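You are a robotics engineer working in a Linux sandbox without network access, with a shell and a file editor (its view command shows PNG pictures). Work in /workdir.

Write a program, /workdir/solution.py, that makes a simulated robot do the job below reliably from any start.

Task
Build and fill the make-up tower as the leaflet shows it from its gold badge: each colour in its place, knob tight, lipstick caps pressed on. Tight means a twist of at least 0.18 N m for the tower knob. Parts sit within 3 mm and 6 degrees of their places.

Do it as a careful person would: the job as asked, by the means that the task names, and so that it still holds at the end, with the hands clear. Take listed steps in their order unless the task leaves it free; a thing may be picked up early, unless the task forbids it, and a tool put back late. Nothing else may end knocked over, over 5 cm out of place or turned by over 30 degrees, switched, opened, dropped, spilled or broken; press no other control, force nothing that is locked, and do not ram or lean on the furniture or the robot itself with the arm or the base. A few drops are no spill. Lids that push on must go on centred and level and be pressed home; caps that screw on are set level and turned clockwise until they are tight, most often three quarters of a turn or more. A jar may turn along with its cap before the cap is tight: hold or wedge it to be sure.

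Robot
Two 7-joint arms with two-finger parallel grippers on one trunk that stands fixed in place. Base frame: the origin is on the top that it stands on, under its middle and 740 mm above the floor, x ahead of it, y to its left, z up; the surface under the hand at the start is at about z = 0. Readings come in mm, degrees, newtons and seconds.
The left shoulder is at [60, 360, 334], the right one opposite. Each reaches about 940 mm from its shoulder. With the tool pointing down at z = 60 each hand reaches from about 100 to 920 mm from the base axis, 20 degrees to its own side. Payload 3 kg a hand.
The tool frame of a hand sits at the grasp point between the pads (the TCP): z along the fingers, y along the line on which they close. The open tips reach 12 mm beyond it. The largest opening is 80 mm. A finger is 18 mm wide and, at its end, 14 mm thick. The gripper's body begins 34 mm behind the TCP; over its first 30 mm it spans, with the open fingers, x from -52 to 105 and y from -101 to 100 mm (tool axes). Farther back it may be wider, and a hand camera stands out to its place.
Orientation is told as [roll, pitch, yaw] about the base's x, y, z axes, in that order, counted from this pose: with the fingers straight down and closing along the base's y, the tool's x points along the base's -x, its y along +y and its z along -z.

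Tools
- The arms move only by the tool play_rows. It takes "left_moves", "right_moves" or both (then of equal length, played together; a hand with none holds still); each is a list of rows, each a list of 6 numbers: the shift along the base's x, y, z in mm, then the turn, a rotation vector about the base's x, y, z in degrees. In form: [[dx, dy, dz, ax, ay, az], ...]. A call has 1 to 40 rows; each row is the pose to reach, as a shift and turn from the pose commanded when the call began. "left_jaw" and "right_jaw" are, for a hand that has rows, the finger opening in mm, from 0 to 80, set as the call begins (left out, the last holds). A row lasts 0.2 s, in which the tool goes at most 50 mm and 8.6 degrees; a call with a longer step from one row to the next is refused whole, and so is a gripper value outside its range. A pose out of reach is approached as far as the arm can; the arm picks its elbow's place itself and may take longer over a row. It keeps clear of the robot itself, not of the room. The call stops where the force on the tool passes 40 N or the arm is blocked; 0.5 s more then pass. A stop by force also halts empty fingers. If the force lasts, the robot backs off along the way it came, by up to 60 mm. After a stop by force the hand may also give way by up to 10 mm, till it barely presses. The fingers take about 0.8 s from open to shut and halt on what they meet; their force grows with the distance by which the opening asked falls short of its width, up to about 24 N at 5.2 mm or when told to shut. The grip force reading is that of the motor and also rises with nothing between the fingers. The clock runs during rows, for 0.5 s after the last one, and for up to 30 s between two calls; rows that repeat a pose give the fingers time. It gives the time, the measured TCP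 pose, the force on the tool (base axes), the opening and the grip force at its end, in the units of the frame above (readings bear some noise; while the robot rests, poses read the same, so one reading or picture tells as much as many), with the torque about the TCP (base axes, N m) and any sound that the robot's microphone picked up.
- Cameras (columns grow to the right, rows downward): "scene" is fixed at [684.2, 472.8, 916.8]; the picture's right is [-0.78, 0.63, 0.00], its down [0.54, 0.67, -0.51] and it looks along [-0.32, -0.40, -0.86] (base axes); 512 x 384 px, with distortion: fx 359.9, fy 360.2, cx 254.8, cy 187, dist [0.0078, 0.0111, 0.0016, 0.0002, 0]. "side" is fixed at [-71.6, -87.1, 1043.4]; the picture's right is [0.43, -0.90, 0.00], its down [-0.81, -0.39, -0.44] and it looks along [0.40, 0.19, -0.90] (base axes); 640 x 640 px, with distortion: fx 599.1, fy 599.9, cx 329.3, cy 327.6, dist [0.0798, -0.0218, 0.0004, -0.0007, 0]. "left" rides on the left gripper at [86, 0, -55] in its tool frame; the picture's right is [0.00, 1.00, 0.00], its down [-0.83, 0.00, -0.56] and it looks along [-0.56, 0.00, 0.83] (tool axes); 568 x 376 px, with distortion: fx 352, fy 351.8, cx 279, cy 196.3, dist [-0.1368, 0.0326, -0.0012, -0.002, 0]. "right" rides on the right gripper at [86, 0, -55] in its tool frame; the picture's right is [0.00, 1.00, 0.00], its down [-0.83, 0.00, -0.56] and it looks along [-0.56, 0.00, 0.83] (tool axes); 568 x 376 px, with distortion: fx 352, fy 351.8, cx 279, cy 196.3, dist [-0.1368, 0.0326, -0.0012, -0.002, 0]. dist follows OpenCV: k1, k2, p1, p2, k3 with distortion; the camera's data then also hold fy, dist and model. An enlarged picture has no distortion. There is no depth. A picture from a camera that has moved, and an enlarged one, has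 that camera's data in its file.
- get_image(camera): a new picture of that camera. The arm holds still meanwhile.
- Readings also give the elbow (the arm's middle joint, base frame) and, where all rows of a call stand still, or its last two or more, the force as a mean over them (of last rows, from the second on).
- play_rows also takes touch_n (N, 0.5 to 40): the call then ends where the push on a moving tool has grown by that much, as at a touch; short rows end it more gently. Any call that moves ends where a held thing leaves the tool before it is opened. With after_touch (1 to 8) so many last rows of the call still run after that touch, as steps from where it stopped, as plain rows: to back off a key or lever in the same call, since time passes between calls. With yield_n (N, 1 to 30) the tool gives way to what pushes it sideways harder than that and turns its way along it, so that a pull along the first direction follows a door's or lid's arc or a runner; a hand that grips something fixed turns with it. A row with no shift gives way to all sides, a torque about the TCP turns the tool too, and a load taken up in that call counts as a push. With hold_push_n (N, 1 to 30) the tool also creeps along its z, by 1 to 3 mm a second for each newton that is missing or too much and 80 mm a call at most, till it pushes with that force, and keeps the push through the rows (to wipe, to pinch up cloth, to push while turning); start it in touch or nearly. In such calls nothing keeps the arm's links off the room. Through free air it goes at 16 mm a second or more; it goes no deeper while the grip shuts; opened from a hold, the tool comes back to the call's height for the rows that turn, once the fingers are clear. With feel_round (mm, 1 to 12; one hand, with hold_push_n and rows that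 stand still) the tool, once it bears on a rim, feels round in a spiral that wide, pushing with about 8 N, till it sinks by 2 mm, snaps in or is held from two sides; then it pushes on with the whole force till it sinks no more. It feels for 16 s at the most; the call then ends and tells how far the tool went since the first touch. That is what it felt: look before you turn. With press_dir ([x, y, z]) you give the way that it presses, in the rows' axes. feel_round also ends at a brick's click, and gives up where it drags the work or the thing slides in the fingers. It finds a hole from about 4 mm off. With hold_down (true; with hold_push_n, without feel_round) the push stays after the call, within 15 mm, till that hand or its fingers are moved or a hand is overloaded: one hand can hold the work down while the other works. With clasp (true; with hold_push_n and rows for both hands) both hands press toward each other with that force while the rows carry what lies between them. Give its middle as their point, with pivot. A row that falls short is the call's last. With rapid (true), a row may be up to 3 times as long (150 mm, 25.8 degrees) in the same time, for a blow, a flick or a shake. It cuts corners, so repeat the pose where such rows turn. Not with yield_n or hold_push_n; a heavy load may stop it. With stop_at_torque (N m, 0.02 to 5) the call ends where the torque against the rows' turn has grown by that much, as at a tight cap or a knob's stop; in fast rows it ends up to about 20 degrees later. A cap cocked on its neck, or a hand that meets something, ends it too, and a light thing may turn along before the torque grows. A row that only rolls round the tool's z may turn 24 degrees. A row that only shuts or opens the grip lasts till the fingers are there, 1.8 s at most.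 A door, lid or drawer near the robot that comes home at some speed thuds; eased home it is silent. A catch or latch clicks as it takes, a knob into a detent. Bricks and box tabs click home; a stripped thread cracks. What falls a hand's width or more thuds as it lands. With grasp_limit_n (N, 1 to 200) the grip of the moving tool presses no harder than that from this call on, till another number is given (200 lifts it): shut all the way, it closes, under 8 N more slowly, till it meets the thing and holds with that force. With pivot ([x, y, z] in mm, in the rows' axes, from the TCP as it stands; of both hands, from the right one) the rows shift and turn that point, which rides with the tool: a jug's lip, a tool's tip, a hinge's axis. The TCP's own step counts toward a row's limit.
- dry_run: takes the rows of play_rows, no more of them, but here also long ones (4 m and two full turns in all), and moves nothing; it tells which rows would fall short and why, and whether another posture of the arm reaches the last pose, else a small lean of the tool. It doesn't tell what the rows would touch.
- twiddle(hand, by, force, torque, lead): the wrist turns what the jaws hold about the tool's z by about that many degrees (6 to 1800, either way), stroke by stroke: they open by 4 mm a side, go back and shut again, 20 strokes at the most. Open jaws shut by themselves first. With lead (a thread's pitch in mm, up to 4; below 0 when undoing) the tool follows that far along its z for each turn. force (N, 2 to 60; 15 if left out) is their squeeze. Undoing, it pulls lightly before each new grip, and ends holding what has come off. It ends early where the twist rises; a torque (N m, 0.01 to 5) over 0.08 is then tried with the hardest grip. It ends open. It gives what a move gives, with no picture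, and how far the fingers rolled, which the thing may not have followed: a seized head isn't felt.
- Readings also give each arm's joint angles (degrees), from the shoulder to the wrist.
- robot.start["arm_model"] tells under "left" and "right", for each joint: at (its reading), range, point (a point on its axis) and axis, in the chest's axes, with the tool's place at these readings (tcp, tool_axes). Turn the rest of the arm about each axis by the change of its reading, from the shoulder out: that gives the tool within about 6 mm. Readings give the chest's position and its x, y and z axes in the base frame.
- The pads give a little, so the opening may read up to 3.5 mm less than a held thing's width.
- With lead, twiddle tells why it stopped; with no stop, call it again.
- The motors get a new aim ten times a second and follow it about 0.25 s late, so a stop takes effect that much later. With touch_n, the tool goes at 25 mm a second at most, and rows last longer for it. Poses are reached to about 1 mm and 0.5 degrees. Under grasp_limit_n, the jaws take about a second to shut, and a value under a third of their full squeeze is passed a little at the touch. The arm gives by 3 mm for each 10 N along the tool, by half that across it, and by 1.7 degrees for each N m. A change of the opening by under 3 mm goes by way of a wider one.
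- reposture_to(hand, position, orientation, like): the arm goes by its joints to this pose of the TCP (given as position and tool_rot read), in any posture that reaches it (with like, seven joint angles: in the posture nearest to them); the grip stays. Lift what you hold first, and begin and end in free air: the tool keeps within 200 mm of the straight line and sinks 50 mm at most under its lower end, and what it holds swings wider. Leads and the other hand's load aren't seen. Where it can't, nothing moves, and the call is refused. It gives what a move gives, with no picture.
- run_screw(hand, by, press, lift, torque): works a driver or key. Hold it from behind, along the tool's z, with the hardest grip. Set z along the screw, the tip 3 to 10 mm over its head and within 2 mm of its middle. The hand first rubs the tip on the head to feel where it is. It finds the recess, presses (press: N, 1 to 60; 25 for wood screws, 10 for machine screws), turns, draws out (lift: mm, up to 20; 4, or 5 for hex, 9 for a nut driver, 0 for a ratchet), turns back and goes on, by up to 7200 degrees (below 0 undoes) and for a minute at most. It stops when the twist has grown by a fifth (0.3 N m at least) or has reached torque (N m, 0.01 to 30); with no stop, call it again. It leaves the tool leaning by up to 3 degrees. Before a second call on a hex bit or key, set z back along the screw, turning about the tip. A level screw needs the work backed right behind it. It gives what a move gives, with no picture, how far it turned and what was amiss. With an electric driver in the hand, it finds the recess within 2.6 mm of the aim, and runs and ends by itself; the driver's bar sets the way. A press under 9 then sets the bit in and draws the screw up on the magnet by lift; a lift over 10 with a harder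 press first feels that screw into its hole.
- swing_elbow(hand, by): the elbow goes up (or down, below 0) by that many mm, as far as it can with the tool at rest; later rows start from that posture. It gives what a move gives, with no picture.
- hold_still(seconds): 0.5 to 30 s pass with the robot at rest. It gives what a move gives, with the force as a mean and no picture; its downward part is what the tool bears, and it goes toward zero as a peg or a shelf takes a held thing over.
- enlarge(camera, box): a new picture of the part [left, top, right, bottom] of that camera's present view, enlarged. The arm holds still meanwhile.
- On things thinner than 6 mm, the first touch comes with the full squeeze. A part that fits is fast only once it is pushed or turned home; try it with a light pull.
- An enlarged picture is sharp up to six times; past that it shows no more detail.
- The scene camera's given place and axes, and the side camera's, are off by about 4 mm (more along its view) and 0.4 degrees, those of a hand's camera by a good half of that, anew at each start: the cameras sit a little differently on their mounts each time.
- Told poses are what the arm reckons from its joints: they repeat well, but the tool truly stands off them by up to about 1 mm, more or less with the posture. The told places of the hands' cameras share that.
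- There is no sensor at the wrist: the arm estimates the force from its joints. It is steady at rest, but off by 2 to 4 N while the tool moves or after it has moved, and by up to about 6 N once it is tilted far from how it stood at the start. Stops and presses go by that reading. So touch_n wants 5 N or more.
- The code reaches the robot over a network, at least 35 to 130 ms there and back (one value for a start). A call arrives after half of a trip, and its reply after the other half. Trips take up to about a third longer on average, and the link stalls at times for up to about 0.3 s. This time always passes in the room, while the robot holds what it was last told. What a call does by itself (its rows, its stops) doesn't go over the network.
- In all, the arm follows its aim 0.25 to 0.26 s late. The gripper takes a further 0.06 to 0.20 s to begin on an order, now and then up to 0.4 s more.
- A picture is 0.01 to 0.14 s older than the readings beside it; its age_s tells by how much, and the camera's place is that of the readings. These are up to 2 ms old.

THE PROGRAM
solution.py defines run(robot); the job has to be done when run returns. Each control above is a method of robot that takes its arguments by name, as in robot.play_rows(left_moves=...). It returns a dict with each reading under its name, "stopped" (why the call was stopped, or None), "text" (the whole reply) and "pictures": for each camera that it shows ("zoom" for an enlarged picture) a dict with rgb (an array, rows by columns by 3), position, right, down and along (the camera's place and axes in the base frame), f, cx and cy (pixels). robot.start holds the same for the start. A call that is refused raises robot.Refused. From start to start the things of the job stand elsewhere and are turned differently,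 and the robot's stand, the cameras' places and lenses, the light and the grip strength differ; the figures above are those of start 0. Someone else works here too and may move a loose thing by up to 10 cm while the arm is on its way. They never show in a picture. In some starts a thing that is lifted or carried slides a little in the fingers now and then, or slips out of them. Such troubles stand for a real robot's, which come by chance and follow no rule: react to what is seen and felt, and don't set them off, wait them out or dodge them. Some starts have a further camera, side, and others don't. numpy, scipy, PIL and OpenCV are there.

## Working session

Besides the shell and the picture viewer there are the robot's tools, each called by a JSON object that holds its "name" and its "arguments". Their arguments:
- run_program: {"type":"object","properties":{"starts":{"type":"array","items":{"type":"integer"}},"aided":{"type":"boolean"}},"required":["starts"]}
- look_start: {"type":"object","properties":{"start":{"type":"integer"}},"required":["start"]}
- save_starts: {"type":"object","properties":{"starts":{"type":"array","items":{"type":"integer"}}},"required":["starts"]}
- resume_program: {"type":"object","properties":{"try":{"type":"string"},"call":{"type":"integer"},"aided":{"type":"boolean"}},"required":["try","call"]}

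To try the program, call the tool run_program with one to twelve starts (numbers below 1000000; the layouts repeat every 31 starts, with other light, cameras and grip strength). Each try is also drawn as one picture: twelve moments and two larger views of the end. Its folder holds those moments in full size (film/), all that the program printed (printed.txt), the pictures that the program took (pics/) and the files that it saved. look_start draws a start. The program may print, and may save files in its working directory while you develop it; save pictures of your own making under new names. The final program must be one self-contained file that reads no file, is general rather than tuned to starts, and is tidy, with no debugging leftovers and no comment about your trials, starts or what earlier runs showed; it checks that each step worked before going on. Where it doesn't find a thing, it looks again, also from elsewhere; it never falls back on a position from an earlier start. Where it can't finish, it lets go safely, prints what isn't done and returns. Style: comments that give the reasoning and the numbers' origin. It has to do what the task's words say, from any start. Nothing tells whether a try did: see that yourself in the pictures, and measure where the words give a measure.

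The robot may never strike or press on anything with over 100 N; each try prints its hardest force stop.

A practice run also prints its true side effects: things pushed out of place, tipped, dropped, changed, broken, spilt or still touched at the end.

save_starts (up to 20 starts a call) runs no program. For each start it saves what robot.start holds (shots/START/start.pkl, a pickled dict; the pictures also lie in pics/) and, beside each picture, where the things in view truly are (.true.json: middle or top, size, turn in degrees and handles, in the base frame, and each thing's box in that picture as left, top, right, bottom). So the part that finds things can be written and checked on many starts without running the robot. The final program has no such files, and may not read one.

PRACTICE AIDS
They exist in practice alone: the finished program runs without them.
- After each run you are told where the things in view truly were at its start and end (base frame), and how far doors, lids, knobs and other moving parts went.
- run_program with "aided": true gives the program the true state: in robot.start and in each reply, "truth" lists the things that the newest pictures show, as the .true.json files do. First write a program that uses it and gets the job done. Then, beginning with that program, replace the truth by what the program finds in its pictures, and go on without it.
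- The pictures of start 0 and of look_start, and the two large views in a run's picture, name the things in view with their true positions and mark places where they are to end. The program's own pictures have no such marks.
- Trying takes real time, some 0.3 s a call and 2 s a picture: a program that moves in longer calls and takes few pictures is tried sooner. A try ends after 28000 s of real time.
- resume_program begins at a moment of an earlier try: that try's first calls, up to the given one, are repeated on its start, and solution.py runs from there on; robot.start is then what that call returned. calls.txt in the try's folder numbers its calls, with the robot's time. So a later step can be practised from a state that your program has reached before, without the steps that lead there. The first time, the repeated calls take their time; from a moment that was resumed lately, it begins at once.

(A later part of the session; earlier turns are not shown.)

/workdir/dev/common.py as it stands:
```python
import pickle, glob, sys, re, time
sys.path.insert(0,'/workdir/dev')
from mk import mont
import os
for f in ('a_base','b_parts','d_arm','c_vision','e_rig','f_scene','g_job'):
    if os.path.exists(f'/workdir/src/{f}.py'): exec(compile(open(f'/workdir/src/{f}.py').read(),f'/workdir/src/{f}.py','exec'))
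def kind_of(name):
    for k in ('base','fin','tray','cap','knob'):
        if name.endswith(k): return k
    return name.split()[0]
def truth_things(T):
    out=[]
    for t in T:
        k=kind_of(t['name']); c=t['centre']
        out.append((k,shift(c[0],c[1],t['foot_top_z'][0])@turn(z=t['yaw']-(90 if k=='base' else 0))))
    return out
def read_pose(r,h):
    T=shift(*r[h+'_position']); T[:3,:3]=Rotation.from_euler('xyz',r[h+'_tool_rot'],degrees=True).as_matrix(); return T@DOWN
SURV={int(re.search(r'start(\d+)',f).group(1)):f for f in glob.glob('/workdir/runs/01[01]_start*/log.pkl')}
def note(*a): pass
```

```bash
cd /workdir && grep -n "def \|^class " src/g_job.py | head -120; wc -l src/*.py
```

```text
5:def grip(height, lean, x=0.0, yaw=0.0):
10:def round_grips(standing, lying, length=None, leans=()):
16:    def shallow(height, leans):
26:def by_edges(height, yaw, lean):
31:def any_of(plans):
36:def turns(count):
61:def width_in(kind, held_by):
80:class Job(Scene):
84:    def visits(self, hand, thing, pose, grips, picking):
109:    def visit_with_load(self, hand, pose):
112:    def plan(self, things, place):
123:    def spots(self, thing):
138:    def has_fallen(self, thing):
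143:    def stops(self, thing, place):
158:    def fetch(self, seat):
160:        def place():
163:        def directly():
167:        def by_a_spot():
170:        def by_clearing():
203:    def grasp(self, thing, visit):
207:        def tool(height=0.0):
230:    def let_go(self, hand, opening):
234:    def release(self, hand):
247:    def put_in_rack(self, hand, pose, visit):
258:    def set_aside(self, hand, place=None):
279:    def better_place(self, lift):
293:    def move_tower(self, serves, lift):
329:    def orient(self, pictures):
331:        def turned():
344:    def insert(self, hand, anchor, offset, visit):
350:        def tool(height, out=0.0):
372:    def press_home(self, hand, thing):
385:    def shown(self, thing, picture):
392:    def check(self, hand, thing, height):
406:    def check_fallen_in(self, thing, anchor, offset):
418:    def install(self, seat):
445:    def at_knob(self, yaw, height=0.0):
449:    def stroke(self):
464:    def turn_knob(self, hand, yaws, step, **options):
470:        def tool(yaw):  # the hand follows the thread's pitch of 1 mm
490:    def tighten(self, knob):
532:    def persist(self, step, *arguments):
549:    def build(self, steps):
560:    def withdraw(self):
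569:def run(robot):
   195 src/a_base.py
    65 src/b_parts.py
   440 src/c_vision.py
   146 src/d_arm.py
   187 src/e_rig.py
   452 src/f_scene.py
   578 src/g_job.py
  2063 total
```

```bash
cd /workdir && sed -n 1,330p src/g_job.py
```

```text
# ---------------------------------------------------------------- building the tower

def grip(height, lean, x=0.0, yaw=0.0):
    """The tool pose that has the middle of the pads at this height of a thing."""
    return tool_pose((x, 0, height), yaw, lean) @ shift(z=-PAD)


def round_grips(standing, lying, length=None, leans=()):
    """The grips on a round thing, at these heights, when it stands, lies or is on its head.

    A slanted grip turns a fallen thing up. Near the table the hand may lean by 35 degrees toward its camera
    and by 60 away from it. An upright grip, also one from end to end, gets a thing out of a tight spot.
    """
    def shallow(height, leans):
        return [grip(height, lean, 3.5 * np.sign(lean)) for lean in leans]

    by_ends = [shift(z=length / 2) @ turn(x=side) @ grip(3.5, 0) for side in (90, -90)] if length else []
    return ([grip(standing, lean) for lean in (*LEANS, *leans)],
            [*shallow(lying, (56, 62, 70, -35, -45, -55)), *shallow(lying - 8, (90, -90)), *shallow(8, (90, -90)),
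             *by_ends],
            shallow(7, (146, -122)) if length else [])


def by_edges(height, yaw, lean):
    """A grip on a fin that lies flat, with the lower edges of the fingertips just off the table."""
    return (shift(z=height) @ turn(x=-90) @ tool_pose((0, 0, -0.9), yaw, lean) @ shift(9 * np.sign(lean), 0, -12))


def any_of(plans):
    """The first of these that is a plan, or None."""
    return next(filter(None, plans), None)


def turns(count):
    return np.array([turn(z=360 * k / count) for k in range(count)])


SLIDE = 18.0  # a thing that slides further than this is out of the pads
LEANS = (0, 15, -15, 30, -30, 45, -45, 60)
FLAT_GRIPS = [*[by_edges(46, -90 * np.sign(lean), lean) for lean in (45, -18, -24, -30)],
              by_edges(27.5, 90, 0), by_edges(27.5, 0, 0)]
# The grips on a thing for each way to rest, its widths between the pads along its axes, the turns that leave
# it the same, how far over its seat it first meets the tower, and below which height it is past every rim.
# A part that has slid down in the fingers stops that much higher.
Handling = namedtuple("Handling", "grips widths places entry inside")
HANDLING = {
    "fin": Handling(([grip(40, lean, 0, yaw) for yaw in (0, 90) for lean in LEANS], FLAT_GRIPS, []), (68, 3, 55),
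                    np.r_[turns(2), turns(2) @ on_its_head(55)[0]], 54, SLIDE),
    # Held by a socket and sticking out sideways, the tray leaves half of the camera's view free.
    "tray": Handling(([grip(16 + 0.1 * abs(lean), lean, SOCKET, yaw) for lean in LEANS for yaw in (90, 270)], [], []),
                     (27.8, 27.8), turns(4), 20, 16),
    "knob": Handling(round_grips(27, 27, 36), (26, 26, 36), turns(24), 10, 3),
    "cap": Handling(round_grips(23, 25, 37), (20.6, 20.6, 37), turns(24), 30, 14),
    **{colour: Handling(round_grips(29, 27, 33, (22, -22)), (39.2, 39.2, 33), turns(24), 5, SLIDE) for colour in POTS},
    **{colour: Handling(round_grips(27, 29), (20, 20), turns(24), 16, 12) for colour in LIPSTICKS},
}


def width_in(kind, held_by):
    """The width of a thing between the pads. The tower's post is held over its corners."""
    return 36.8 if kind == "base" else HANDLING[kind].widths[np.abs(held_by[:3, 1]).argmax()]


# The tower is moved by its post, gripped between the fins: just off the table, or over all that stands on it.
POST_GRIPS = np.array([grip(60, lean, 0, yaw) for lean in (0, 15, -15, 30) for yaw in (45, 135, 225, 315)])
SKIM, OVER_ALL = 8.0, 72.0
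MIDDLE = np.array([390.0, 0.0])  # of the space that both hands reach well

# One way to be at a thing: `place` is the turn of the thing that the grip counts from, `way` the way out.
Visit = namedtuple("Visit", "cost hand grip way opening place")
Plan = namedtuple("Plan", "cost thing start end")
UP = np.array([0.0, 0.0, 1.0])
TOUCH = 7.0  # N; the force reading wanders by up to 4 N while the arm moves
HOME = 2.0  # a part that is felt within this height of its place is in it
TIGHT = 0.18  # N m


class Job(Scene):

    # ------------------------------------------------------------ choosing grips

    def visits(self, hand, thing, pose, grips, picking):
        """For each grip, the best way to be at the thing, which has this pose, or None."""
        places = HANDLING[thing.kind].places
        margins = (14, 8, 5) if thing.root() is self.base else (14, 8)  # by so much the fingers open wider than it is
        # A thing that leans is drawn out along its own axis.
        up, best = pose[:3, 2] * np.sign(pose[2, 2]) if abs(pose[2, 2]) > 0.85 else UP, []
        for held_by in grips:
            tools, found = pose @ places @ held_by, None
            for margin, slanted in itertools.product(margins, (False, True)) if picking else ((4, False),):
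                ways = -tools[:, :3, 2] if slanted else np.tile(up, (len(tools), 1))
                # From straight above, a steeply leaning hand would have the thing behind its own fingers.
                sensible = ways[:, 2] < 0.99 if slanted else tools[:, 2, 0] < 0.6 + (not picking)
                sensible &= (ways[:, 2] > 0.45) & (tools[:, 2, 2] < -0.2)
                sensible &= np.abs(tools[:, 2, 1]) < 0.1 + np.linalg.norm(up[:2])  # the pads stay level, if it does
                if not sensible.any() or found and found.cost < 3:
                    continue
                opening, costs = min(width_in(thing.kind, held_by) + margin, 80), np.full(len(tools), np.inf)
                costs[sensible] = self.costs(hand, tools[sensible], ways[sensible], opening, thing)
                costs += 0.3 * slanted + picking * (14 - margin) / 6
                costs += Rotation.from_matrix(tools[:, :3, :3] @ DOWN[:3, :3]).magnitude() / 9
                if (cost := costs.min()) < (found.cost if found else np.inf):
                    found = Visit(cost, hand, held_by, ways[costs.argmin()], opening, places[costs.argmin()])
            best.append(found)
        return best

    def visit_with_load(self, hand, pose):
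        return self.visits(hand, hand.load, pose, [inverse(hand.held)], False)[0]

    def plan(self, things, place):
        """The best way to take one of the things to the place in one grip, or None."""
        plans = []
        for hand, thing in itertools.product(self.hands, things):
            grips = HANDLING[thing.kind].grips[round(slant(thing.pose) / 90)]
            ends = [end for end in self.visits(hand, thing, place, grips, False) if end]
            for start, end in zip(self.visits(hand, thing, thing.pose, [end.grip for end in ends], True), ends):
                if start:
                    plans.append(Plan(start.cost + end.cost + slant(start.grip @ DOWN) / 15, thing, start, end))
        return min(plans, key=lambda plan: plan.cost, default=None)

    def spots(self, thing):
        """Free places to put a thing: standing, and lying in four directions. Both hands reach the middle."""
        points = np.array([(x, y, 10) for x in range(200, 560, 20) for y in range(-400, 401, 20)], float)
        room, poses = clearance(points[:, None], np.zeros(1), self.others(thing), 150), []
        for k in np.argsort(np.linalg.norm(points[:, :2] - MIDDLE, axis=1) / 8 - room):
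            if room[k] > 70 and len(poses) < 8 and all(apart(pose, shift(*points[k])) > 110 for pose in poses):
                poses.append(shift(*points[k, :2]))
        sides = FALLEN.get(thing.kind, [[]])[0][::11][:4] if self.has_fallen(thing) else []
        lying = [pose @ side for pose in poses[:4] for side in sides]
        if thing.kind == "fin":  # on its 3 mm edge it topples easily, so the rack's free grooves come first
            grooves = [rack.pose @ groove for rack in self.all("fin rack") for groove in GROOVES
                       if all(apart(rack.pose @ groove, fin.pose) > 17 for fin in self.all("fin") if fin.on)]
            poses = grooves + [pose @ turn(z=90 * k) for pose in poses[:4] for k in (0, 1)]
        return poses + lying

    def has_fallen(self, thing):
        """Whether a thing lies or is on its head, or was so when the hand took it."""
        held = [hand.held for hand in self.hands if hand.load is thing]
        return slant(held[0] @ DOWN) > 33 if held else slant(thing.pose) > 45

    def stops(self, thing, place):
        """Yields spots from which a thing can be taken to the place, and then those that lead to such a spot."""
        near, far = [], []
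        for spot in self.spots(thing):
            if self.plan([Thing(thing.kind, spot)], place):
                near.append(spot)
                yield spot
            else:
                far.append(spot)
        for spot in far:
            if lies(spot) and any(self.plan([Thing(thing.kind, spot)], goal) for goal in near[:4]):
                yield spot

    # ------------------------------------------------------------ taking, holding and letting go

    def fetch(self, seat):
        """Picks up a thing for the seat, or else one that is in its way, and tells with which hand."""
        def place():
            return anchor.pose @ seat.offset

        def directly():
            # Under the tray the post can't be gripped, so by then the knob has to be in a hand's reach.
            return (seat.kind != "tray" or self.stroke()) and self.plan(things, place())

        def by_a_spot():
            return any_of(self.plan(things, spot) for spot in self.stops(things[0], place()))

        def by_clearing():
            if not things[0].on and self.examine(things[0]) < GOOD:
                return None
            gaps = {thing: apart(thing.pose, things[0].pose) for thing in self.things
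                    if thing.kind in HANDLING and not thing.on and thing not in things}
            return any_of(self.plan([thing], spot) for thing in sorted(gaps, key=gaps.get) if gaps[thing] < 130
                         for spot in self.spots(thing) if apart(spot, things[0].pose) > 130)

        anchor, = self.all(seat.anchor)
        while not (things := [thing for thing in self.all(seat.kind) if not thing.seated]):
            self.look_for(seat.kind)
        things = [thing for thing in things if apart(thing.pose, place()) < 15] or things  # that one is in the way
        for planner, lift in ((directly, SKIM), (by_a_spot, SKIM), (directly, OVER_ALL), (by_a_spot, OVER_ALL),
                              (by_clearing, 0)):
            if plan := planner() or lift and anchor is self.base and self.move_tower(planner, lift) and planner():
                break
        else:
            self.refused.clear()
            raise Lost(things[0], "can't be gripped")  # what seems out of reach may be a look-alike
        _, thing, start, end = plan
        note("plan", planner.__name__, seat.kind, start.hand.name, thing.pose, slant(start.grip @ DOWN), start.cost, end.cost, start.opening, start.way)
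        if planner is directly:
            tool = place() @ end.place @ end.grip
            self.way_to(end.hand, shift(z=HOVER) @ tool, [tool])
        hand = start.hand
        self.grasp(thing, start)
        # The pads have put it in their middle.
        held = inverse(hand.aim) @ thing.pose @ start.place
        held[1, 3] -= (held @ start.grip)[1, 3]
        hand.load, hand.held, thing.on = thing, held, None
        hand.line(shift(*HOVER * start.way) @ hand.aim, step=20)
        return hand

    def grasp(self, thing, visit):
        """Comes down to the thing with two more looks at it, and shuts the fingers on it."""
        hand, width = visit.hand, width_in(thing.kind, visit.grip)

        def tool(height=0.0):
            return shift(*height * visit.way) @ thing.pose @ visit.place @ visit.grip

        # A fin shows little edge-on, so the first look at it is from beside.
        self.go(hand, tool(HOVER) @ shift(y=35 * (width < 5)), [tool(HOVER / 2), tool()])
        pictures, leaning = [hand.look()], slant(thing.pose)
        self.confirm(thing, pictures, 12)
        if abs(slant(thing.pose) - leaning) > 3:
            raise OutOfReach("it leans")  # so the grip is chosen anew
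        hand.line(tool(52), jaw=visit.opening)
        pictures.append(hand.look())
        self.confirm(thing, pictures, 2)
        touched = hand.line(tool(), step=5, touch_n=TOUCH + 1)
        if not touched:
            hand.jaws(0, grasp_limit_n=200)
        note("grasp", touched, hand.width, difference(tool(), hand.pose), hand.force)
        # The pads give, so that the opening reads up to 3.5 less than the width.
        if touched or not max(EMPTY, width - 3.5) < hand.width < width + 1.5:
            self.refused.append((hand, tool()))  # if it is there after all, another grip may do better
            hand.jaws(visit.opening)
            hand.line(tool(HOVER), step=15)
            raise Lost(thing)

    def let_go(self, hand, opening):
        hand.jaws(opening)
        hand.line(shift(z=HOVER) @ hand.aim, step=15)

    def release(self, hand):
        """Lets go of the load. A light thing may cling to a pad, so the fingers open wide and then feel for it."""
        thing, hand.load = hand.load, None
        way = np.array([shift(z=z) @ hand.aim for z in (0, 10, 22, 36, 55)])
        openings = np.minimum(width_in(thing.kind, inverse(hand.held)) + np.array([20, 14, 10, 7, 4]), 80)
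        self.let_go(hand, next((o for o in openings if self.gaps(way, o, thing).min() > 2.5), openings[-1]))
        hand.jaws(0, grasp_limit_n=200)
        note("released", hand.width)
        if hand.width > EMPTY:
            hand.load = thing
            raise Trouble(f"the {NAMES.get(thing.kind, thing.kind)} clings to the fingers")
        return thing

    def put_in_rack(self, hand, pose, visit):
        """Tells whether a fin went into this groove. It has 1 mm to spare a side, so it is tried to both sides too."""
        rack, = self.all("fin rack")
        groove = inverse(rack.pose) @ pose
        for across in (0, 1.6, -1.6):
            if self.insert(hand, rack, groove @ shift(y=across), visit) is not None:
                fin = self.release(hand)
                fin.pose, fin.on, fin.tries = rack.pose @ groove, rack, 0
                return True
        return False

    def set_aside(self, hand, place=None):
        """Puts the load down, at a spot from where it can be taken to the place anew."""
        for pose in itertools.chain(() if place is None else self.stops(hand.load, place), self.spots(hand.load)):
            if not (visit := self.visit_with_load(hand, pose)):
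                continue
            if hand.load.kind != "fin" or pose[2, 3] < 3:
                break
            with suppress(OutOfReach):
                if hand.load.tries < 9 and self.put_in_rack(hand, pose, visit):
                    return
        else:
            raise Trouble("there is no room to put it down")
        pose = pose @ visit.place
        self.go(hand, shift(z=HOVER) @ pose @ visit.grip, [pose @ visit.grip])
        hand.line(shift(z=30) @ pose @ visit.grip)
        hand.line(shift(z=-3) @ pose @ visit.grip, step=3, touch_n=TOUCH)
        note("aside", difference(pose @ visit.grip, hand.pose))
        hand.jaws(0, grasp_limit_n=2)  # in a light grip it settles on the table before it is on its own
        thing = self.release(hand)
        thing.pose, thing.tries = pose, 0

    def better_place(self, lift):
        """The shift that brings the tower nearest to the middle, when it is carried at this height; or None."""
        start, others = self.base.pose[:3, 3] + 10 * UP, self.whole(self.base)[1]
        shifts = disc(160, 10) if lift == SKIM else disc(700, 20)
        ways = start + shifts[:, None] * np.linspace(0, 1, 15)[:, None]
        # The rim should keep 25 from all things that it doesn't pass over, or as much as it has now.
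        room = clearance(ways[:, :, None], np.zeros(1), [solid for solid in others if top(solid) > lift], 112)
        free, spots = room.min(1) >= room[0, 0] - 1, ways[:, -1]
        if lift > SKIM:
            free &= clearance(spots[:, None], np.zeros(1), others, 112) > 100
            free &= (np.abs(spots[:, :2] - MIDDLE) < (140, 350)).all(1)
        costs = np.linalg.norm(spots[:, :2] - MIDDLE, axis=1).clip(60) + np.linalg.norm(shifts, axis=1) / 3
        return shifts[free][costs[free].argmin()] if free.any() else None

    def move_tower(self, serves, lift):
        """Takes the tower by its post to a better place and turns it, if `serves` then finds a plan."""
        base, start, options = self.base, self.base.pose, []
        if (way := self.better_place(lift)) is None:
            return False
        for angle in (0, 45, -45, 90, -90, 135, -135):
            path = [shift(z=lift) @ nudged(start, share * np.r_[way, 0, 0, angle]) for share in np.linspace(0, 1, 5)]
            path = np.array([start, *path, shift(z=-lift) @ path[-1]])
            costs = np.zeros((2, len(POST_GRIPS)))
            for pose in path:
                self.move(base, pose)
                costs += [self.costs(hand, pose @ POST_GRIPS, np.tile(UP, (len(POST_GRIPS), 1)), 44, base)
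                          for hand in self.hands]
            plan = np.isfinite(costs).any() and serves()
            self.move(base, start)
            for (h, k), cost in np.ndenumerate(costs):
                arm, tools = self.hands[h].arm, path @ POST_GRIPS[k]
                if plan and cost < np.inf and np.abs(np.diff(arm.solve(tools, arm.seeds(tools))[0][:, 6])).max() < 90:
                    cost = cost / len(path) + plan.cost + abs(angle) / 60 + slant(POST_GRIPS[k] @ DOWN) / 15
                    options.append((cost, self.hands[h], POST_GRIPS[k], tools))
        if not options:
            return False
        cost, hand, held_by, tools = min(options, key=lambda option: option[0])
        note("TOWER", hand.name, cost, lift, start, tools[-1] @ inverse(held_by), slant(held_by @ DOWN))
        self.way_to(hand, shift(z=HOVER) @ tools[0], paced(tools))
        self.grasp(base, Visit(cost, hand, held_by, UP, 46, np.eye(4)))
        hand.line(shift(z=lift) @ hand.aim, *tools[2:-1], step=15)
        # However it may have slid in the fingers, it comes to stand level on the table.
        pose = upright(hand.aim @ inverse(held_by))
        self.move(base, shift(z=-pose[2, 3]) @ pose)
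        hand.line(shift(z=-1) @ base.pose @ held_by, step=3, touch_n=TOUCH + 3)
        self.let_go(hand, 46)
        note("moved", base.pose)
        self.confirm(base, [hand.look()], 12)
        return True

    def orient(self, pictures):
        """Tells whether the badge is found. It may face where no camera gets to, so if not, the base is turned."""
```

```bash
cd /workdir && sed -n 330,580p src/g_job.py; cat src/b_parts.py
```

```text
        """Tells whether the badge is found. It may face where no camera gets to, so if not, the base is turned."""
        def turned():
            return abs(difference(before, self.base.pose)[5]) > 80 and Plan(0, self.base, None, None)

        if self.find_badge(pictures):
            return True
        before = self.base.pose
        pictures.clear()
        if not self.move_tower(turned, SKIM) and not self.move_tower(turned, OVER_ALL):
            raise Trouble("the badge wasn't found")
        return False

    # ------------------------------------------------------------ fitting

    def insert(self, hand, anchor, offset, visit):
        """Lowers the load into its seat. Tells how high over it the hand stopped, or None if it didn't go in."""
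        kind, handling = hand.load.kind, HANDLING[hand.load.kind]
        if anchor.kind == "fin rack":  # its grooves are 12 deep
            handling = handling._replace(entry=12, inside=9)

        def tool(height, out=0.0):
            return anchor.pose @ offset @ shift(out, 0, height) @ visit.place @ inverse(hand.held)

        # A fin has 1 mm to spare at each end. It passes the post's top a little outward, and then leans
        # on the post to pass the rim, which it meets 12 over its seat.
        stages = [(handling.entry + 3, 0)]
        if kind == "fin" and anchor is self.base:
            stages = [(57, 2.5), (34, 2.5), (31, -1), (8, -0.7)]
        self.go(hand, tool(handling.entry + 50), [tool(0)])
        hand.load.tries += 1
        pictures = [hand.look()]
        self.confirm(anchor, pictures, 12)
        hand.line(tool(handling.entry + 22, stages[0][1]))
        pictures.append(hand.look())
        self.confirm(anchor, pictures, 2)
        hand.line(*[tool(*stage) for stage in stages], tool(-2.5), step=3, touch_n=TOUCH)
        note("down", difference(tool(0), hand.pose), hand.force)
        if (height := hand.pose[2, 3] - tool(0)[2, 3]) < handling.inside:
            return height
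        hand.line(shift(z=handling.entry + 25) @ hand.aim, step=8)
        return None

    def press_home(self, hand, thing):
        """Presses on a thing from above with the fingertips, and tells how far its top is over its height."""
        tips = carried(hand.aim, [(x, 0, 12) for x in (-9, 0, 9)])
        # An upright hand presses with the middle of its tips, a leaning one with their lower edge.
        tip = tips[tips[:, 2].argmin() if slant(hand.aim @ DOWN) > 5 else 1]
        down = shift(*np.r_[thing.pose[:2, 3], max(map(top, thing.solids()))] - tip) @ hand.aim
        hand.line(shift(z=SLIDE + 8) @ down, jaw=50 * (thing.kind == "tray"))  # on two sockets, lest it tip
        hand.line(shift(z=-6) @ down, step=3, touch_n=TOUCH + 4)  # a cap snaps on at about 5 N
        height = hand.pose[2, 3] - down[2, 3]
        note("pressed", thing.kind, height)
        hand.line(shift(z=45) @ down, step=15)
        return height

    def shown(self, thing, picture):
        """Whether the picture shows the thing in its seat."""
        if thing.kind != "tray":
            self.confirm(thing.on, [picture], 12)
        pose, score = self.locate(thing, [picture], 2, 3)
        return score > 0.6 * SOUGHT[thing.kind].least and apart(pose, thing.pose) < 3

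    def check(self, hand, thing, height):
        """Whether a thing that was let go so high over its seat is in it. What isn't there at all is lost."""
        pictures = [hand.look()]
        if thing.kind in LIPSTICKS or thing.kind == "knob":  # one is soft, the other stands loose
            pictures = itertools.chain(pictures, itertools.islice(self.views_round(thing.pose, 260), 3))
            height = 0 if any(self.shown(thing, picture) for picture in pictures) else -np.inf
        elif not self.shown(thing, pictures[0]) or height > HOME or thing.kind in ("cap", *POTS):
            height = self.press_home(hand, thing)
        if height < -HOME:
            raise Lost(thing)
        if height > HOME:
            thing.pose, thing.seated = shift(z=height) @ thing.pose, False
        return thing.seated

    def check_fallen_in(self, thing, anchor, offset):
        """A thing that has slipped out of the fingers into its own seat is checked like one that was put there."""
        place, grips = anchor.pose @ offset, HANDLING[thing.kind].grips[0]
        visits = [visit for hand in self.hands for visit in self.visits(hand, thing, place, grips, False) if visit]
        if visit := min(visits, key=lambda visit: visit.cost, default=None):
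            self.go(visit.hand, shift(z=HOVER) @ place @ visit.place @ visit.grip, [place @ visit.place @ visit.grip])
            visit.hand.jaws(0, grasp_limit_n=200)
            thing.pose, thing.on, thing.seated = anchor.pose @ offset, anchor, True
        note("FALLEN IN", thing.kind)
        thing.tries += 1
        return thing.seated and self.check(visit.hand, thing, SLIDE)

    def install(self, seat):
        """Fills the seat, unless an earlier attempt did, and tells whether the part is in it."""
        anchor, = self.all(seat.anchor)
        handling, hand = HANDLING[seat.kind], next((hand for hand in self.hands if hand.load), None)
        for thing in self.all(seat.kind):
            errors = np.abs([difference(anchor.pose @ seat.offset, pose) for pose in thing.pose @ handling.places])
            if (errors < (4, 4, handling.inside, 10, 10, 10)).all(1).any():
                if thing.seated or not (hand or thing.tries):
                    return thing.seated or self.check_fallen_in(thing, anchor, seat.offset)
        hand = hand or self.fetch(seat)
        if hand.load.kind != seat.kind:
            self.set_aside(hand)
            return False
        while hand.load.tries < 2 and (visit := self.visit_with_load(hand, anchor.pose @ seat.offset)):
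            if (height := self.insert(hand, anchor, seat.offset, visit)) is not None:
                thing = self.release(hand)
                thing.pose, thing.on, thing.seated = anchor.pose @ seat.offset, anchor, True
                return self.check(hand, thing, height)
        note("ASIDE")
        thing, tried = hand.load, hand.load.tries
        self.set_aside(hand, anchor.pose @ seat.offset)
        if tried and thing.kind == "cap":
            self.find_mouth(thing)
        return False

    # ------------------------------------------------------------ tightening the knob

    def at_knob(self, yaw, height=0.0):
        """The tool pose on the knob's head. The fingertips are then 6 over the tray's sockets."""
        return shift(*self.base.pose[:3, 3]) @ tool_pose((0, 0, 110 + height), yaw)

    def stroke(self):
        """The hand, and the yaws from and to which it can turn the knob clockwise in one grip; or None."""
        yaws, best = np.arange(360, -361, -15), (74, None)
        tools = np.array([self.at_knob(yaw) for yaw in yaws])
        for hand in self.hands:
            free = self.costs(hand, tools, np.tile(UP, (len(tools), 1)), 38, *self.all("knob")) < 6
            rolls = hand.arm.solve(tools, hand.arm.seeds(tools))[0][:, 6]
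            first = 0
            for k, yaw in enumerate(yaws):
                if not free[k] or not free[k - 1] or abs(rolls[k] - rolls[k - 1]) > 90:
                    first = k
                elif best[0] < yaws[first] - yaw <= 270:
                    best = yaws[first] - yaw, (hand, yaws[first], yaw)
        return best[1]

    def turn_knob(self, hand, yaws, step, **options):
        """Turns from yaw to yaw while pressing down. Tells the last yaw, if the pads slipped, and the mean torque.

        The table alone holds the tower against hardly more than the twist that is asked for, so the hand
        presses on it with some 11 N. Pads that slip round the knob also sink down on it.
        """
        def tool(yaw):  # the hand follows the thread's pitch of 1 mm
            return self.at_knob(yaw, (yaw - yaws[0]) / 360 - depth)

        for depth in (1.2, 2, 2.7, 3.5):  # the arm gives by 3 mm for 10 N, but by far less when it is folded
            hand.press([tool(yaws[0])])
            if hand.force[2] > 10.5:
                break
        if hand.force[2] > 16:  # under such a push the pads would creep
            depth *= 11 / hand.force[2]
            hand.press([tool(yaws[0])])
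        give, torques = hand.pose[2, 3] - hand.aim[2, 3], []
        for start, end in zip(yaws, yaws[1:]):
            stopped = hand.press([tool(yaw) for yaw in spaced(start, end, step)], **options)
            slipped = bool(stopped) or hand.pose[2, 3] - hand.aim[2, 3] < 0.72 * give
            torques.append(hand.torque[2])
            note("turned", yaws[0] - end, stopped and stopped[30:60], give, hand.pose[2, 3] - hand.aim[2, 3], hand.force[2], hand.torque[2], None)
            if stopped or slipped and options:
                break
        return end + (heading(hand.aim @ DOWN) - end + 20) % 360 - 20, slipped, np.mean(torques[len(torques) // 4:])

    def tighten(self, knob):
        """Turns the knob stroke by stroke till the pads slip, which they do at 0.3 to 0.5 N m.

        A slow turn with a new grip then has to make them slip again, and to show the twist that is asked for.
        """
        if not (stroke := self.stroke()):
            raise Trouble("no hand can turn the knob")
        hand, first, last = stroke
        note("stroke", hand.name, first, last)
        self.go(hand, self.at_knob(first, 60), [self.at_knob(yaw) for yaw in spaced(first, last, 8)])
        pictures = [hand.look()]
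        self.confirm(knob.on, pictures, 12)
        hand.line(self.at_knob(first, 30), jaw=38)
        self.confirm(knob.on, pictures + [hand.look()], 2)
        missed = hand.line(self.at_knob(first), step=5, touch_n=TOUCH + 1)
        turned, slipped, tight = 0, False, False
        while not tight and turned < 9 * 360:  # it takes a little over six turns
            idle = hand.steady_torque()[2] if slipped else None  # the reading has an offset
            if not missed:
                hand.jaws(0)
            if missed or not 22.5 < hand.width < 27.5:
                self.let_go(hand, 38)
                raise Lost(knob)
            if slipped:
                yaw, slipped, twist = self.turn_knob(hand, spaced(first, first - 42, 6), 2)
                tight = slipped and twist - idle > 1.1 * TIGHT
                note("twist", twist - idle, slipped)
            else:
                yaw, slipped, _ = self.turn_knob(hand, spaced(first, last, 90), 12, stop_at_torque=0.25)
            turned += max(first - yaw, 200 * slipped)
            hand.play([self.at_knob(yaw)], 38)
            if not tight:
                hand.play([self.at_knob(angle) for angle in spaced(yaw, first, 22)])
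        hand.line(shift(z=45) @ hand.aim, step=15)
        knob.pose = knob.on.pose @ shift(z=6)
        self.confirm(knob.on, [hand.look()], 12)
        if not tight:
            raise Trouble("the knob doesn't get tight")
        return True

    # ------------------------------------------------------------ the whole job

    def persist(self, step, *arguments):
        """Repeats a step till it has worked. A refused way costs no motion, so it counts for little."""
        patience, lost, reason = 12.0, None, "it doesn't go in"
        while patience > 0:
            try:
                if lost:
                    lost, thing = None, lost
                    self.find_again(thing)
                if step(*arguments):
                    return
                patience -= 1
            except self.setbacks as trouble:
                note("TROUBLE", repr(trouble))
                patience -= 0.2 if isinstance(trouble, OutOfReach) else 1
                lost, reason = getattr(trouble, "thing", None), str(trouble)
        raise Trouble(reason)

    def build(self, steps):
        """Works through the steps, and takes each off the list when it is done."""
        if not self.base:
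            self.persist(self.orient, self.survey())
        while steps:
            self.persist(self.install, steps[0])
            if steps[0].kind == "knob":
                self.persist(self.tighten, *self.all("knob"))
            steps.pop(0)
            note("DONE", len(STEPS) - len(steps))

    def withdraw(self):
        for hand in self.hands:
            with suppress(*self.setbacks):
                if hand.load:
                    self.set_aside(hand)
            with suppress(*self.setbacks):
                self.park(hand)


def run(robot):
    job, steps = Job(robot), list(STEPS)
    try:
        job.build(steps)
    except job.setbacks as trouble:
        print(f"Stopped: {trouble}. Not done:", ", ".join(NAMES.get(seat.kind, seat.kind) for seat in steps))
    else:
        print("The tower is built and filled.")
    finally:
        job.withdraw()


# ---------------------------------------------------------------- the things
# Sizes are measured in close pictures. Each thing's frame lies at the middle of its foot.

POTS = ("black", "yellow", "green", "blue")
LIPSTICKS = ("purple", "pink", "orange", "red")
NAMES = {**{colour: colour + " pot" for colour in POTS}, **{colour: colour + " lipstick" for colour in LIPSTICKS}}
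FLOOR, DECK = 14.0, 70.0  # the heights on which the fins and pots, and the tray, come to rest
RING, SOCKET, FIN_MIDDLE = 53.2, 40.1, 48.0  # distances from the tower's axis

JAR = [cylinder(15, 0, 3), cylinder(18.8, 3, 23, "white")]  # a pot without its lid; the foot is rounded
SHAPES = {
    "base": [cylinder(83, 0, FLOOR, "white"), cylinder(87, 1.4, 24.2, "white", bore=83),
             box((-13, 13), (-13, 13), (FLOOR, DECK), "white"), box((-8, 8), (-8, 8), (DECK, 74.6), "white"),
             cylinder(3, 74.6, 90, "gold"),
             *fourfold([cylinder(23, FLOOR, 19, "white", RING / 2 ** 0.5, RING / 2 ** 0.5, bore=20.3),
                        *[box((13, 19), (1.75 * side, 4.75 * side), (FLOOR, 66), "white") for side in (-1, 1)],
                        *[box((76, 83), (1.75 * side, 4.75 * side), (FLOOR, 26), "white") for side in (-1, 1)]])],
    "fin": [box((-34, 34), (-1.5, 1.5), (0, 55), "fin")],
    "tray": [cylinder(57.1, 0.8, 5.6, "white", bore=11.9),
             *fourfold([box((8.35, 12), (-12, 12), (0.8, 5.6), "white"),
                        cylinder(13.9, 5.6, 22, "white", SOCKET, bore=11.3)])],
    "knob": [cylinder(12.5, 0, 3.5, "gold"), cylinder(8, 3.5, 18, "gold"), cylinder(13, 18, 36, "gold", fillet=2.5)],
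    "cap": [cylinder(10.3, 0, 37, "gold", fillet=0.5)],
    **{colour: [*JAR, cylinder(19.6, 23, 33, colour, fillet=1.5)] for colour in POTS},
    **{colour: [cylinder(10, 0, 34, colour), cylinder(7.5, 34, 52, "gold"), cylinder(6, 52, 62, colour, fillet=4)]
       for colour in LIPSTICKS},
    "black": [*JAR, cylinder(19.6, 23, 32.9, "black", fillet=1.5), cylinder(19.6, 32.9, 33, "shine", fillet=1.5)],
    "leaflet": placed(turn(y=-60), [box((0, 300), (-215, 215), (-6, 6))]),
    "fin rack": [box((-25, 25), (-65, 65), (0, 4), "pad"),  # the grooves' floor is in deep shade
                 *[box((-25, 25), (max(y - 14.5, -65), min(y + 14.5, 65)), (4, 16), "dark wood")
                   for y in range(-68, 69, 34)]],
    "wooden rack": [box((-95, 95), (-22, 22), (0, 15), "wood")],
}

# The leaflet's steps in their order. Angles count anticlockwise from the badge, as seen from above.
Seat = namedtuple("Seat", "kind anchor offset")
THREAD = 5.0  # so far over the tray the knob rests on its stud before it is turned
STEPS = [*[Seat("fin", "base", turn(z=angle) @ shift(FIN_MIDDLE, 0, FLOOR)) for angle in (0, 90, 180, 270)],
         *[Seat(colour, "base", turn(z=angle) @ shift(RING, 0, FLOOR))
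           for colour, angle in zip(POTS, (45, 225, 135, 315))],
         Seat("tray", "base", shift(z=DECK)), Seat("knob", "tray", shift(z=6 + THREAD)),
         *[Seat(colour, "tray", turn(z=angle) @ shift(SOCKET, 0, 6))
           for colour, angle in zip(LIPSTICKS, (90, 180, 270, 0))],
         *[Seat("cap", "tray", turn(z=angle) @ shift(SOCKET, 0, 6 + 34)) for angle in (90, 180, 270, 0)]]


def height_of(kind):
    return max(map(top, SHAPES[kind]))


def on_its_side(radius, length):
    return [turn(z=yaw) @ shift(z=radius) @ turn(x=90) @ shift(z=-length / 2) for yaw in range(0, 360, 8)]


def on_its_head(length):
    return [shift(z=length) @ turn(x=180)]


# The further ways in which a thing may rest after a fall. A cap on its head has its upright outline.
FALLEN = {"fin": [on_its_side(1.5, 55)], "cap": [on_its_side(10.3, 37)],
          "knob": [on_its_side(12.8, 36), on_its_head(36)],
          **{colour: [on_its_side(19.2, 33), on_its_head(33)] for colour in POTS},
          **{colour: [on_its_side(10, 62)] for colour in LIPSTICKS}}
```

```bash
cd /workdir && cat dev/fin.py; cat dev/build.py; ls dev; cat dev/harness.py 2>/dev/null | head -120
```

```text
from common import *
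import json
from PIL import Image
class Fin:
    """Pictures of a run of the final build."""
    def __init__(s,name):
        s.d='/workdir/runs/'+name; n0=int(name.split('start')[1])%31
        s.st=pickle.load(open(f'/workdir/shots/{n0}/start.pkl','rb'))
        class Rb: start=s.st; Refused=RuntimeError
        s.job=Job(Rb); s.files={int(os.path.basename(f).split('_')[0]):f for f in glob.glob(s.d+'/pics/*.png') if not os.path.basename(f).startswith('000')}
        s.P=[]
        for h in s.job.hands:
            Q=[s.pic(n) for n in sorted(s.files) if s.files[n].endswith(h.name+'.png') and n<=35][:5]
            h.calibrate(Q); s.P+=Q
    def pic(s,n,width=80):
        f=s.files[n]; data=json.load(open(f[:-4]+'.json')); data['rgb']=np.array(Image.open(f).convert('RGB'))
        h=s.job.hands['right' in f[-10:]]; h.pose=camera_pose(data)@inverse(CAMERA); h.width=width
        class Rb: get_image=staticmethod(lambda **k: {'pictures':{h.name:data}})
        h.robot=Rb; p=h.look(); p.rgb=data['rgb']; p.n=n; return p
    def survey(s):
        job=s.job; ov=Overview(s.P); job.things=[Thing('leaflet',ov.leaflet())]
        job.walls=[wall(side,ov.width(side)) for side in(-1,1)]+[box((job.things[0].pose[0,3]+145,2000),(-2000,2000),(0,2000))]
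        job.base=Thing('base',ov.find(SHAPES['base'][:2],'white',[np.eye(4)],job.others(),3)[0][1]); job.things.append(job.base); job.find_standing(s.P)
def save(job,done,st,path,n):
    d=dict(n=n,start={k:v for k,v in st.items() if k not in('pictures','text','truth')},done=done,walls=[tuple(w) for w in job.walls],
           things=[dict(kind=t.kind,pose=t.pose,on=job.things.index(t.on) if t.on else None,fixed=t.seated,tries=t.tries) for t in job.things],
           hands=[{k:v for k,v in vars(h).items() if k in('mount','greys','offsets')} for h in job.hands])
    pickle.dump(d,open(path,'wb'))
def load(path):
    d=pickle.load(open(path,'rb'))
    class Rb: start=d['start']; Refused=RuntimeError
    job=Job(Rb); job.things=[Thing(t['kind'],t['pose']) for t in d['things']]
    for x,t in zip(job.things,d['things']): x.on=None if t['on'] is None else job.things[t['on']]; x.seated=t['fixed']
    job.base=job.all('base')[0]; job.walls=[Solid(*w) for w in d['walls']]
    return job
def show(p): return '<%.1f %.1f %.1f|%.0f s%.0f>'%(*p[:3,3],heading(p),slant(p))
import sys,re,base64
names=['a_base','b_parts','d_arm','c_vision','e_rig','f_scene','g_job']
s=''.join(open(f'/workdir/src/{n}.py').read() for n in names)
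if len(sys.argv)>1 and sys.argv[1]=='final':
    open(sys.argv[2] if len(sys.argv)>2 else '/workdir/solution.py','w').write(re.sub(r'(?m)^ *note\(.*\n','',s))
else:
    extra=sys.argv[1] if len(sys.argv)>1 else ''
    s+='\n'+open('/workdir/dev/harness.py').read()+'\n'+(open(extra).read() if extra else '')
    m=re.search(r"^RESUME='(.*)'",s,re.M)
    if m: s=s.replace(m.group(0),'RESUME=%r'%base64.b64encode(open(m.group(1),'rb').read()))
    open('/workdir/solution.py','w').write(s)
__pycache__
blind.py
build.py
calls.py
col.py
common.py
dev
dims.py
ev.sh
f_job_old.py
fin.py
g1.pkl
g2.pkl
g_job_v1.py
hard.py
harness.py
k0.py
k1.py
layouts.pkl
lib0.py
log.py
m.png
m2.png
m2.py
m3.py
m4.py
m5.py
meas.py
mk.py
mklay.py
mkstate.py
mock.py
mockall.sh
mont.py
ov.py
rep.py
room.py
runs
see.py
state.pkl
stops.py
surv.py
survey0.py
t1.py
t10.py
t11.py
t12.py
t13.py
t14.py
t15.py
t16.py
t17.py
t18.py
t19.py
t2.py
t20.py
t21.py
t22.py
t23.py
t24.py
t25.py
t26.py
t27.py
t28.py
t29.py
t3.py
t30.py
t31.py
t32.py
t33.py
t34.py
t35.py
t36.py
t37.py
t38.py
t39.py
t4.py
t40.py
t41.py
t42.py
t43.py
t44.py
t45.py
t46.py
t47.py
t48.py
t49.py
t5.py
t50.py
t51.py
t52.py
t53.py
t54.py
t55.py
t56.py
t57.py
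t58.py
t59.py
t6.py
t60.py
t61.py
t62.py
t63.py
t64.py
t65.py
t66.py
t67.py
t68.py
t69.py
t7.py
t70.py
t71.py
t72.py
t73.py
t74.py
t75.py
t76.py
t77.py
t78.py
t79.py
t8.py
t9.py
tr.py
unused.py
x1.py
x2.py
x3.py
x4.py
x5.py
x6.py
x7.py
x_drop.py
xc.py
# ======== development harness
import pickle as _pk, time as _tm, sys as _sys, os as _os
def _fmt(v):
    if isinstance(v,np.ndarray) and v.shape==(4,4): return '<%.1f %.1f %.1f|%.1f%s>'%(*v[:3,3],heading(v),' s%.1f'%slant(v) if slant(v)>.05 else '')
    if isinstance(v,(np.ndarray,list,tuple)): return '['+' '.join(_fmt(x) for x in v)+']'
    if isinstance(v,(float,np.floating)): return ('%.2f' if abs(v)<3 else '%.1f')%v
    return str(v)
class Proxy:
    def __init__(s,robot,n=0): s.r=robot; s.start=robot.start; s.Refused=robot.Refused; s.n=n; s.last=None; s.npic=0; s.spent=0; s.t0=_tm.time(); s.simt=s.sim0=robot.start.get('time',0)
    def __getattr__(s,name):
        def f(**k):
            if s.simt-s.sim0>LIMIT: raise RuntimeError('time limit')
            t=_tm.time(); r=getattr(s.r,name)(**k); s.spent+=_tm.time()-t; s.n+=1; s.last=r; s.simt=r.get('time',s.simt)
            with open('calls.pkl','ab') as o: _pk.dump((s.n,name,k,r),o)
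            return r
        return f
_P=None
def note(*a):
    with open('notes.txt','a') as o: o.write('%d '%_P.n+' '.join(_fmt(x) for x in a)+'\n')
def snapshot(job,tag):
    d=dict(n=_P.n,start={k:v for k,v in _P.start.items() if k not in('pictures','text','truth')},done=len(STEPS)-len(_STEPS),walls=[tuple(w) for w in job.walls],
           things=[dict(kind=t.kind,pose=t.pose,on=job.things.index(t.on) if t.on else None,fixed=t.seated,tries=t.tries) for t in job.things],
           hands=[{k:((job.things.index(v) if v else None) if k=='load' else v) for k,v in vars(h).items() if k not in('robot','arm','resting')} for h in job.hands])
    _pk.dump(d,open(f'state_{_P.n:04d}_{tag}.pkl','wb'))
def restore(path):
    import base64; d=_pk.loads(base64.b64decode(path)); _P.start=d['start']; _P.n=d['n']
    job=Job(_P); job.things=[Thing(t['kind'],t['pose']) for t in d['things']]
    for x,t in zip(job.things,d['things']): x.on=None if t['on'] is None else job.things[t['on']]
    for x,t in zip(job.things,d['things']): x.seated=t.get('fixed',x.root().kind=='base' and x.on is not None); x.tries=t.get('tries',0)
    job.base=job.all('base')[0]; del _STEPS[:d['done']]; job.walls=[Solid(*w) for w in d.get('walls',[])]
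    for h,v in zip(job.hands,d['hands']):
        vars(h).update(v); h.load=job.things[h.load] if h.load is not None else None
    return job
RESUME=None
LIMIT=2000
_STEPS=list(STEPS)
def main(job):
    try: job.build(_STEPS)
    except Trouble as t: print('Stopped:',t,len(_STEPS)); note('STOPPED',t)
    job.withdraw()
_pers=Job.persist; _again=Scene.find_again
def _persist(self,step,*a):
    snapshot(self,step.__name__+'_'+getattr(a[0],'kind','')); return _pers(self,step,*a)
def _find_again(self,lost):
    snapshot(self,'lost%d'%self.things.index(lost)); return _again(self,lost)
Job.persist=_persist; Scene.find_again=_find_again
def run(robot):
    global _P
    _P=Proxy(robot)
    job=restore(RESUME) if RESUME else Job(_P)
    try: main(job)
    except Exception:
        import traceback; note(traceback.format_exc()); print(traceback.format_exc().splitlines()[-1][:100])
    note('END real',round(_tm.time()-_P.t0),'in calls',round(_P.spent),'sim',_P.simt,'cpu',round(_tm.process_time()))
```

```bash
cd /workdir && tail -30 runs/039_start204/printed.txt; tail -40 runs/039_start204/calls.txt | cut -c1-160; grep -n "def lies" -A4 src/*.py; grep -n "def slant" -A4 src/*.py; grep -n "def tool_pose" -A6 src/*.py
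```

```text
Stopped: the knob can't be gripped. Not done: knob, purple lipstick, pink lipstick, orange lipstick, red lipstick, cap, cap, cap, cap
1047 2248.9 s get_image
1048 2249.1 s dry_run
1049 2254.1 s play_rows
1050 2257.4 s play_rows
1051 2257.5 s get_image
1052 2271.1 s play_rows
1053 2273.3 s play_rows
1054 2275.5 s reposture_to
1055 2275.6 s dry_run
1056 2278.1 s play_rows
1057 2278.2 s get_image
1058 2278.4 s dry_run
1059 2281.4 s play_rows
1060 2281.6 s get_image
1061 2281.7 s dry_run
1062 2284.2 s play_rows
1063 2284.3 s get_image
1064 2284.5 s dry_run
1065 2287.6 s play_rows
1066 2287.9 s get_image
1067 2288.0 s dry_run
1068 2291.1 s play_rows
1069 2291.2 s get_image
1070 2293.7 s play_rows
1071 2293.9 s dry_run
1072 2296.3 s play_rows
1073 2296.4 s get_image
1074 2296.6 s dry_run
1075 2299.4 s play_rows
1076 2299.6 s get_image
1077 2299.7 s dry_run
1078 2302.2 s play_rows
1079 2302.3 s get_image
1080 2302.5 s dry_run
1081 2305.5 s play_rows
1082 2305.7 s get_image
1083 2305.8 s dry_run
1084 2308.9 s play_rows
1085 2309.0 s get_image
1086 2335.0 s play_rows
src/a_base.py:93:def lies(pose):
src/a_base.py-94-    return 45 < slant(pose) < 135
src/a_base.py-95-
src/a_base.py-96-
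src/a_base.py-97-def alike(a, b):
src/a_base.py:79:def slant(pose):
src/a_base.py-80-    """The angle between the pose's z and the vertical."""
src/a_base.py-81-    return np.degrees(np.arccos(np.clip(pose[2, 2], -1, 1)))
src/a_base.py-82-
src/a_base.py-83-
src/d_arm.py:13:def tool_pose(position, yaw, lean=0.0):
src/d_arm.py-14-    """Fingers down; a lean above zero lifts the camera's side of the hand."""
src/d_arm.py-15-    return shift(*position) @ turn(z=yaw) @ turn(y=lean) @ DOWN
src/d_arm.py-16-
src/d_arm.py-17-
src/d_arm.py-18-def beads(start, end, count, radius):
src/d_arm.py-19-    return np.c_[np.linspace(start, end, count), np.full(count, radius)]
```

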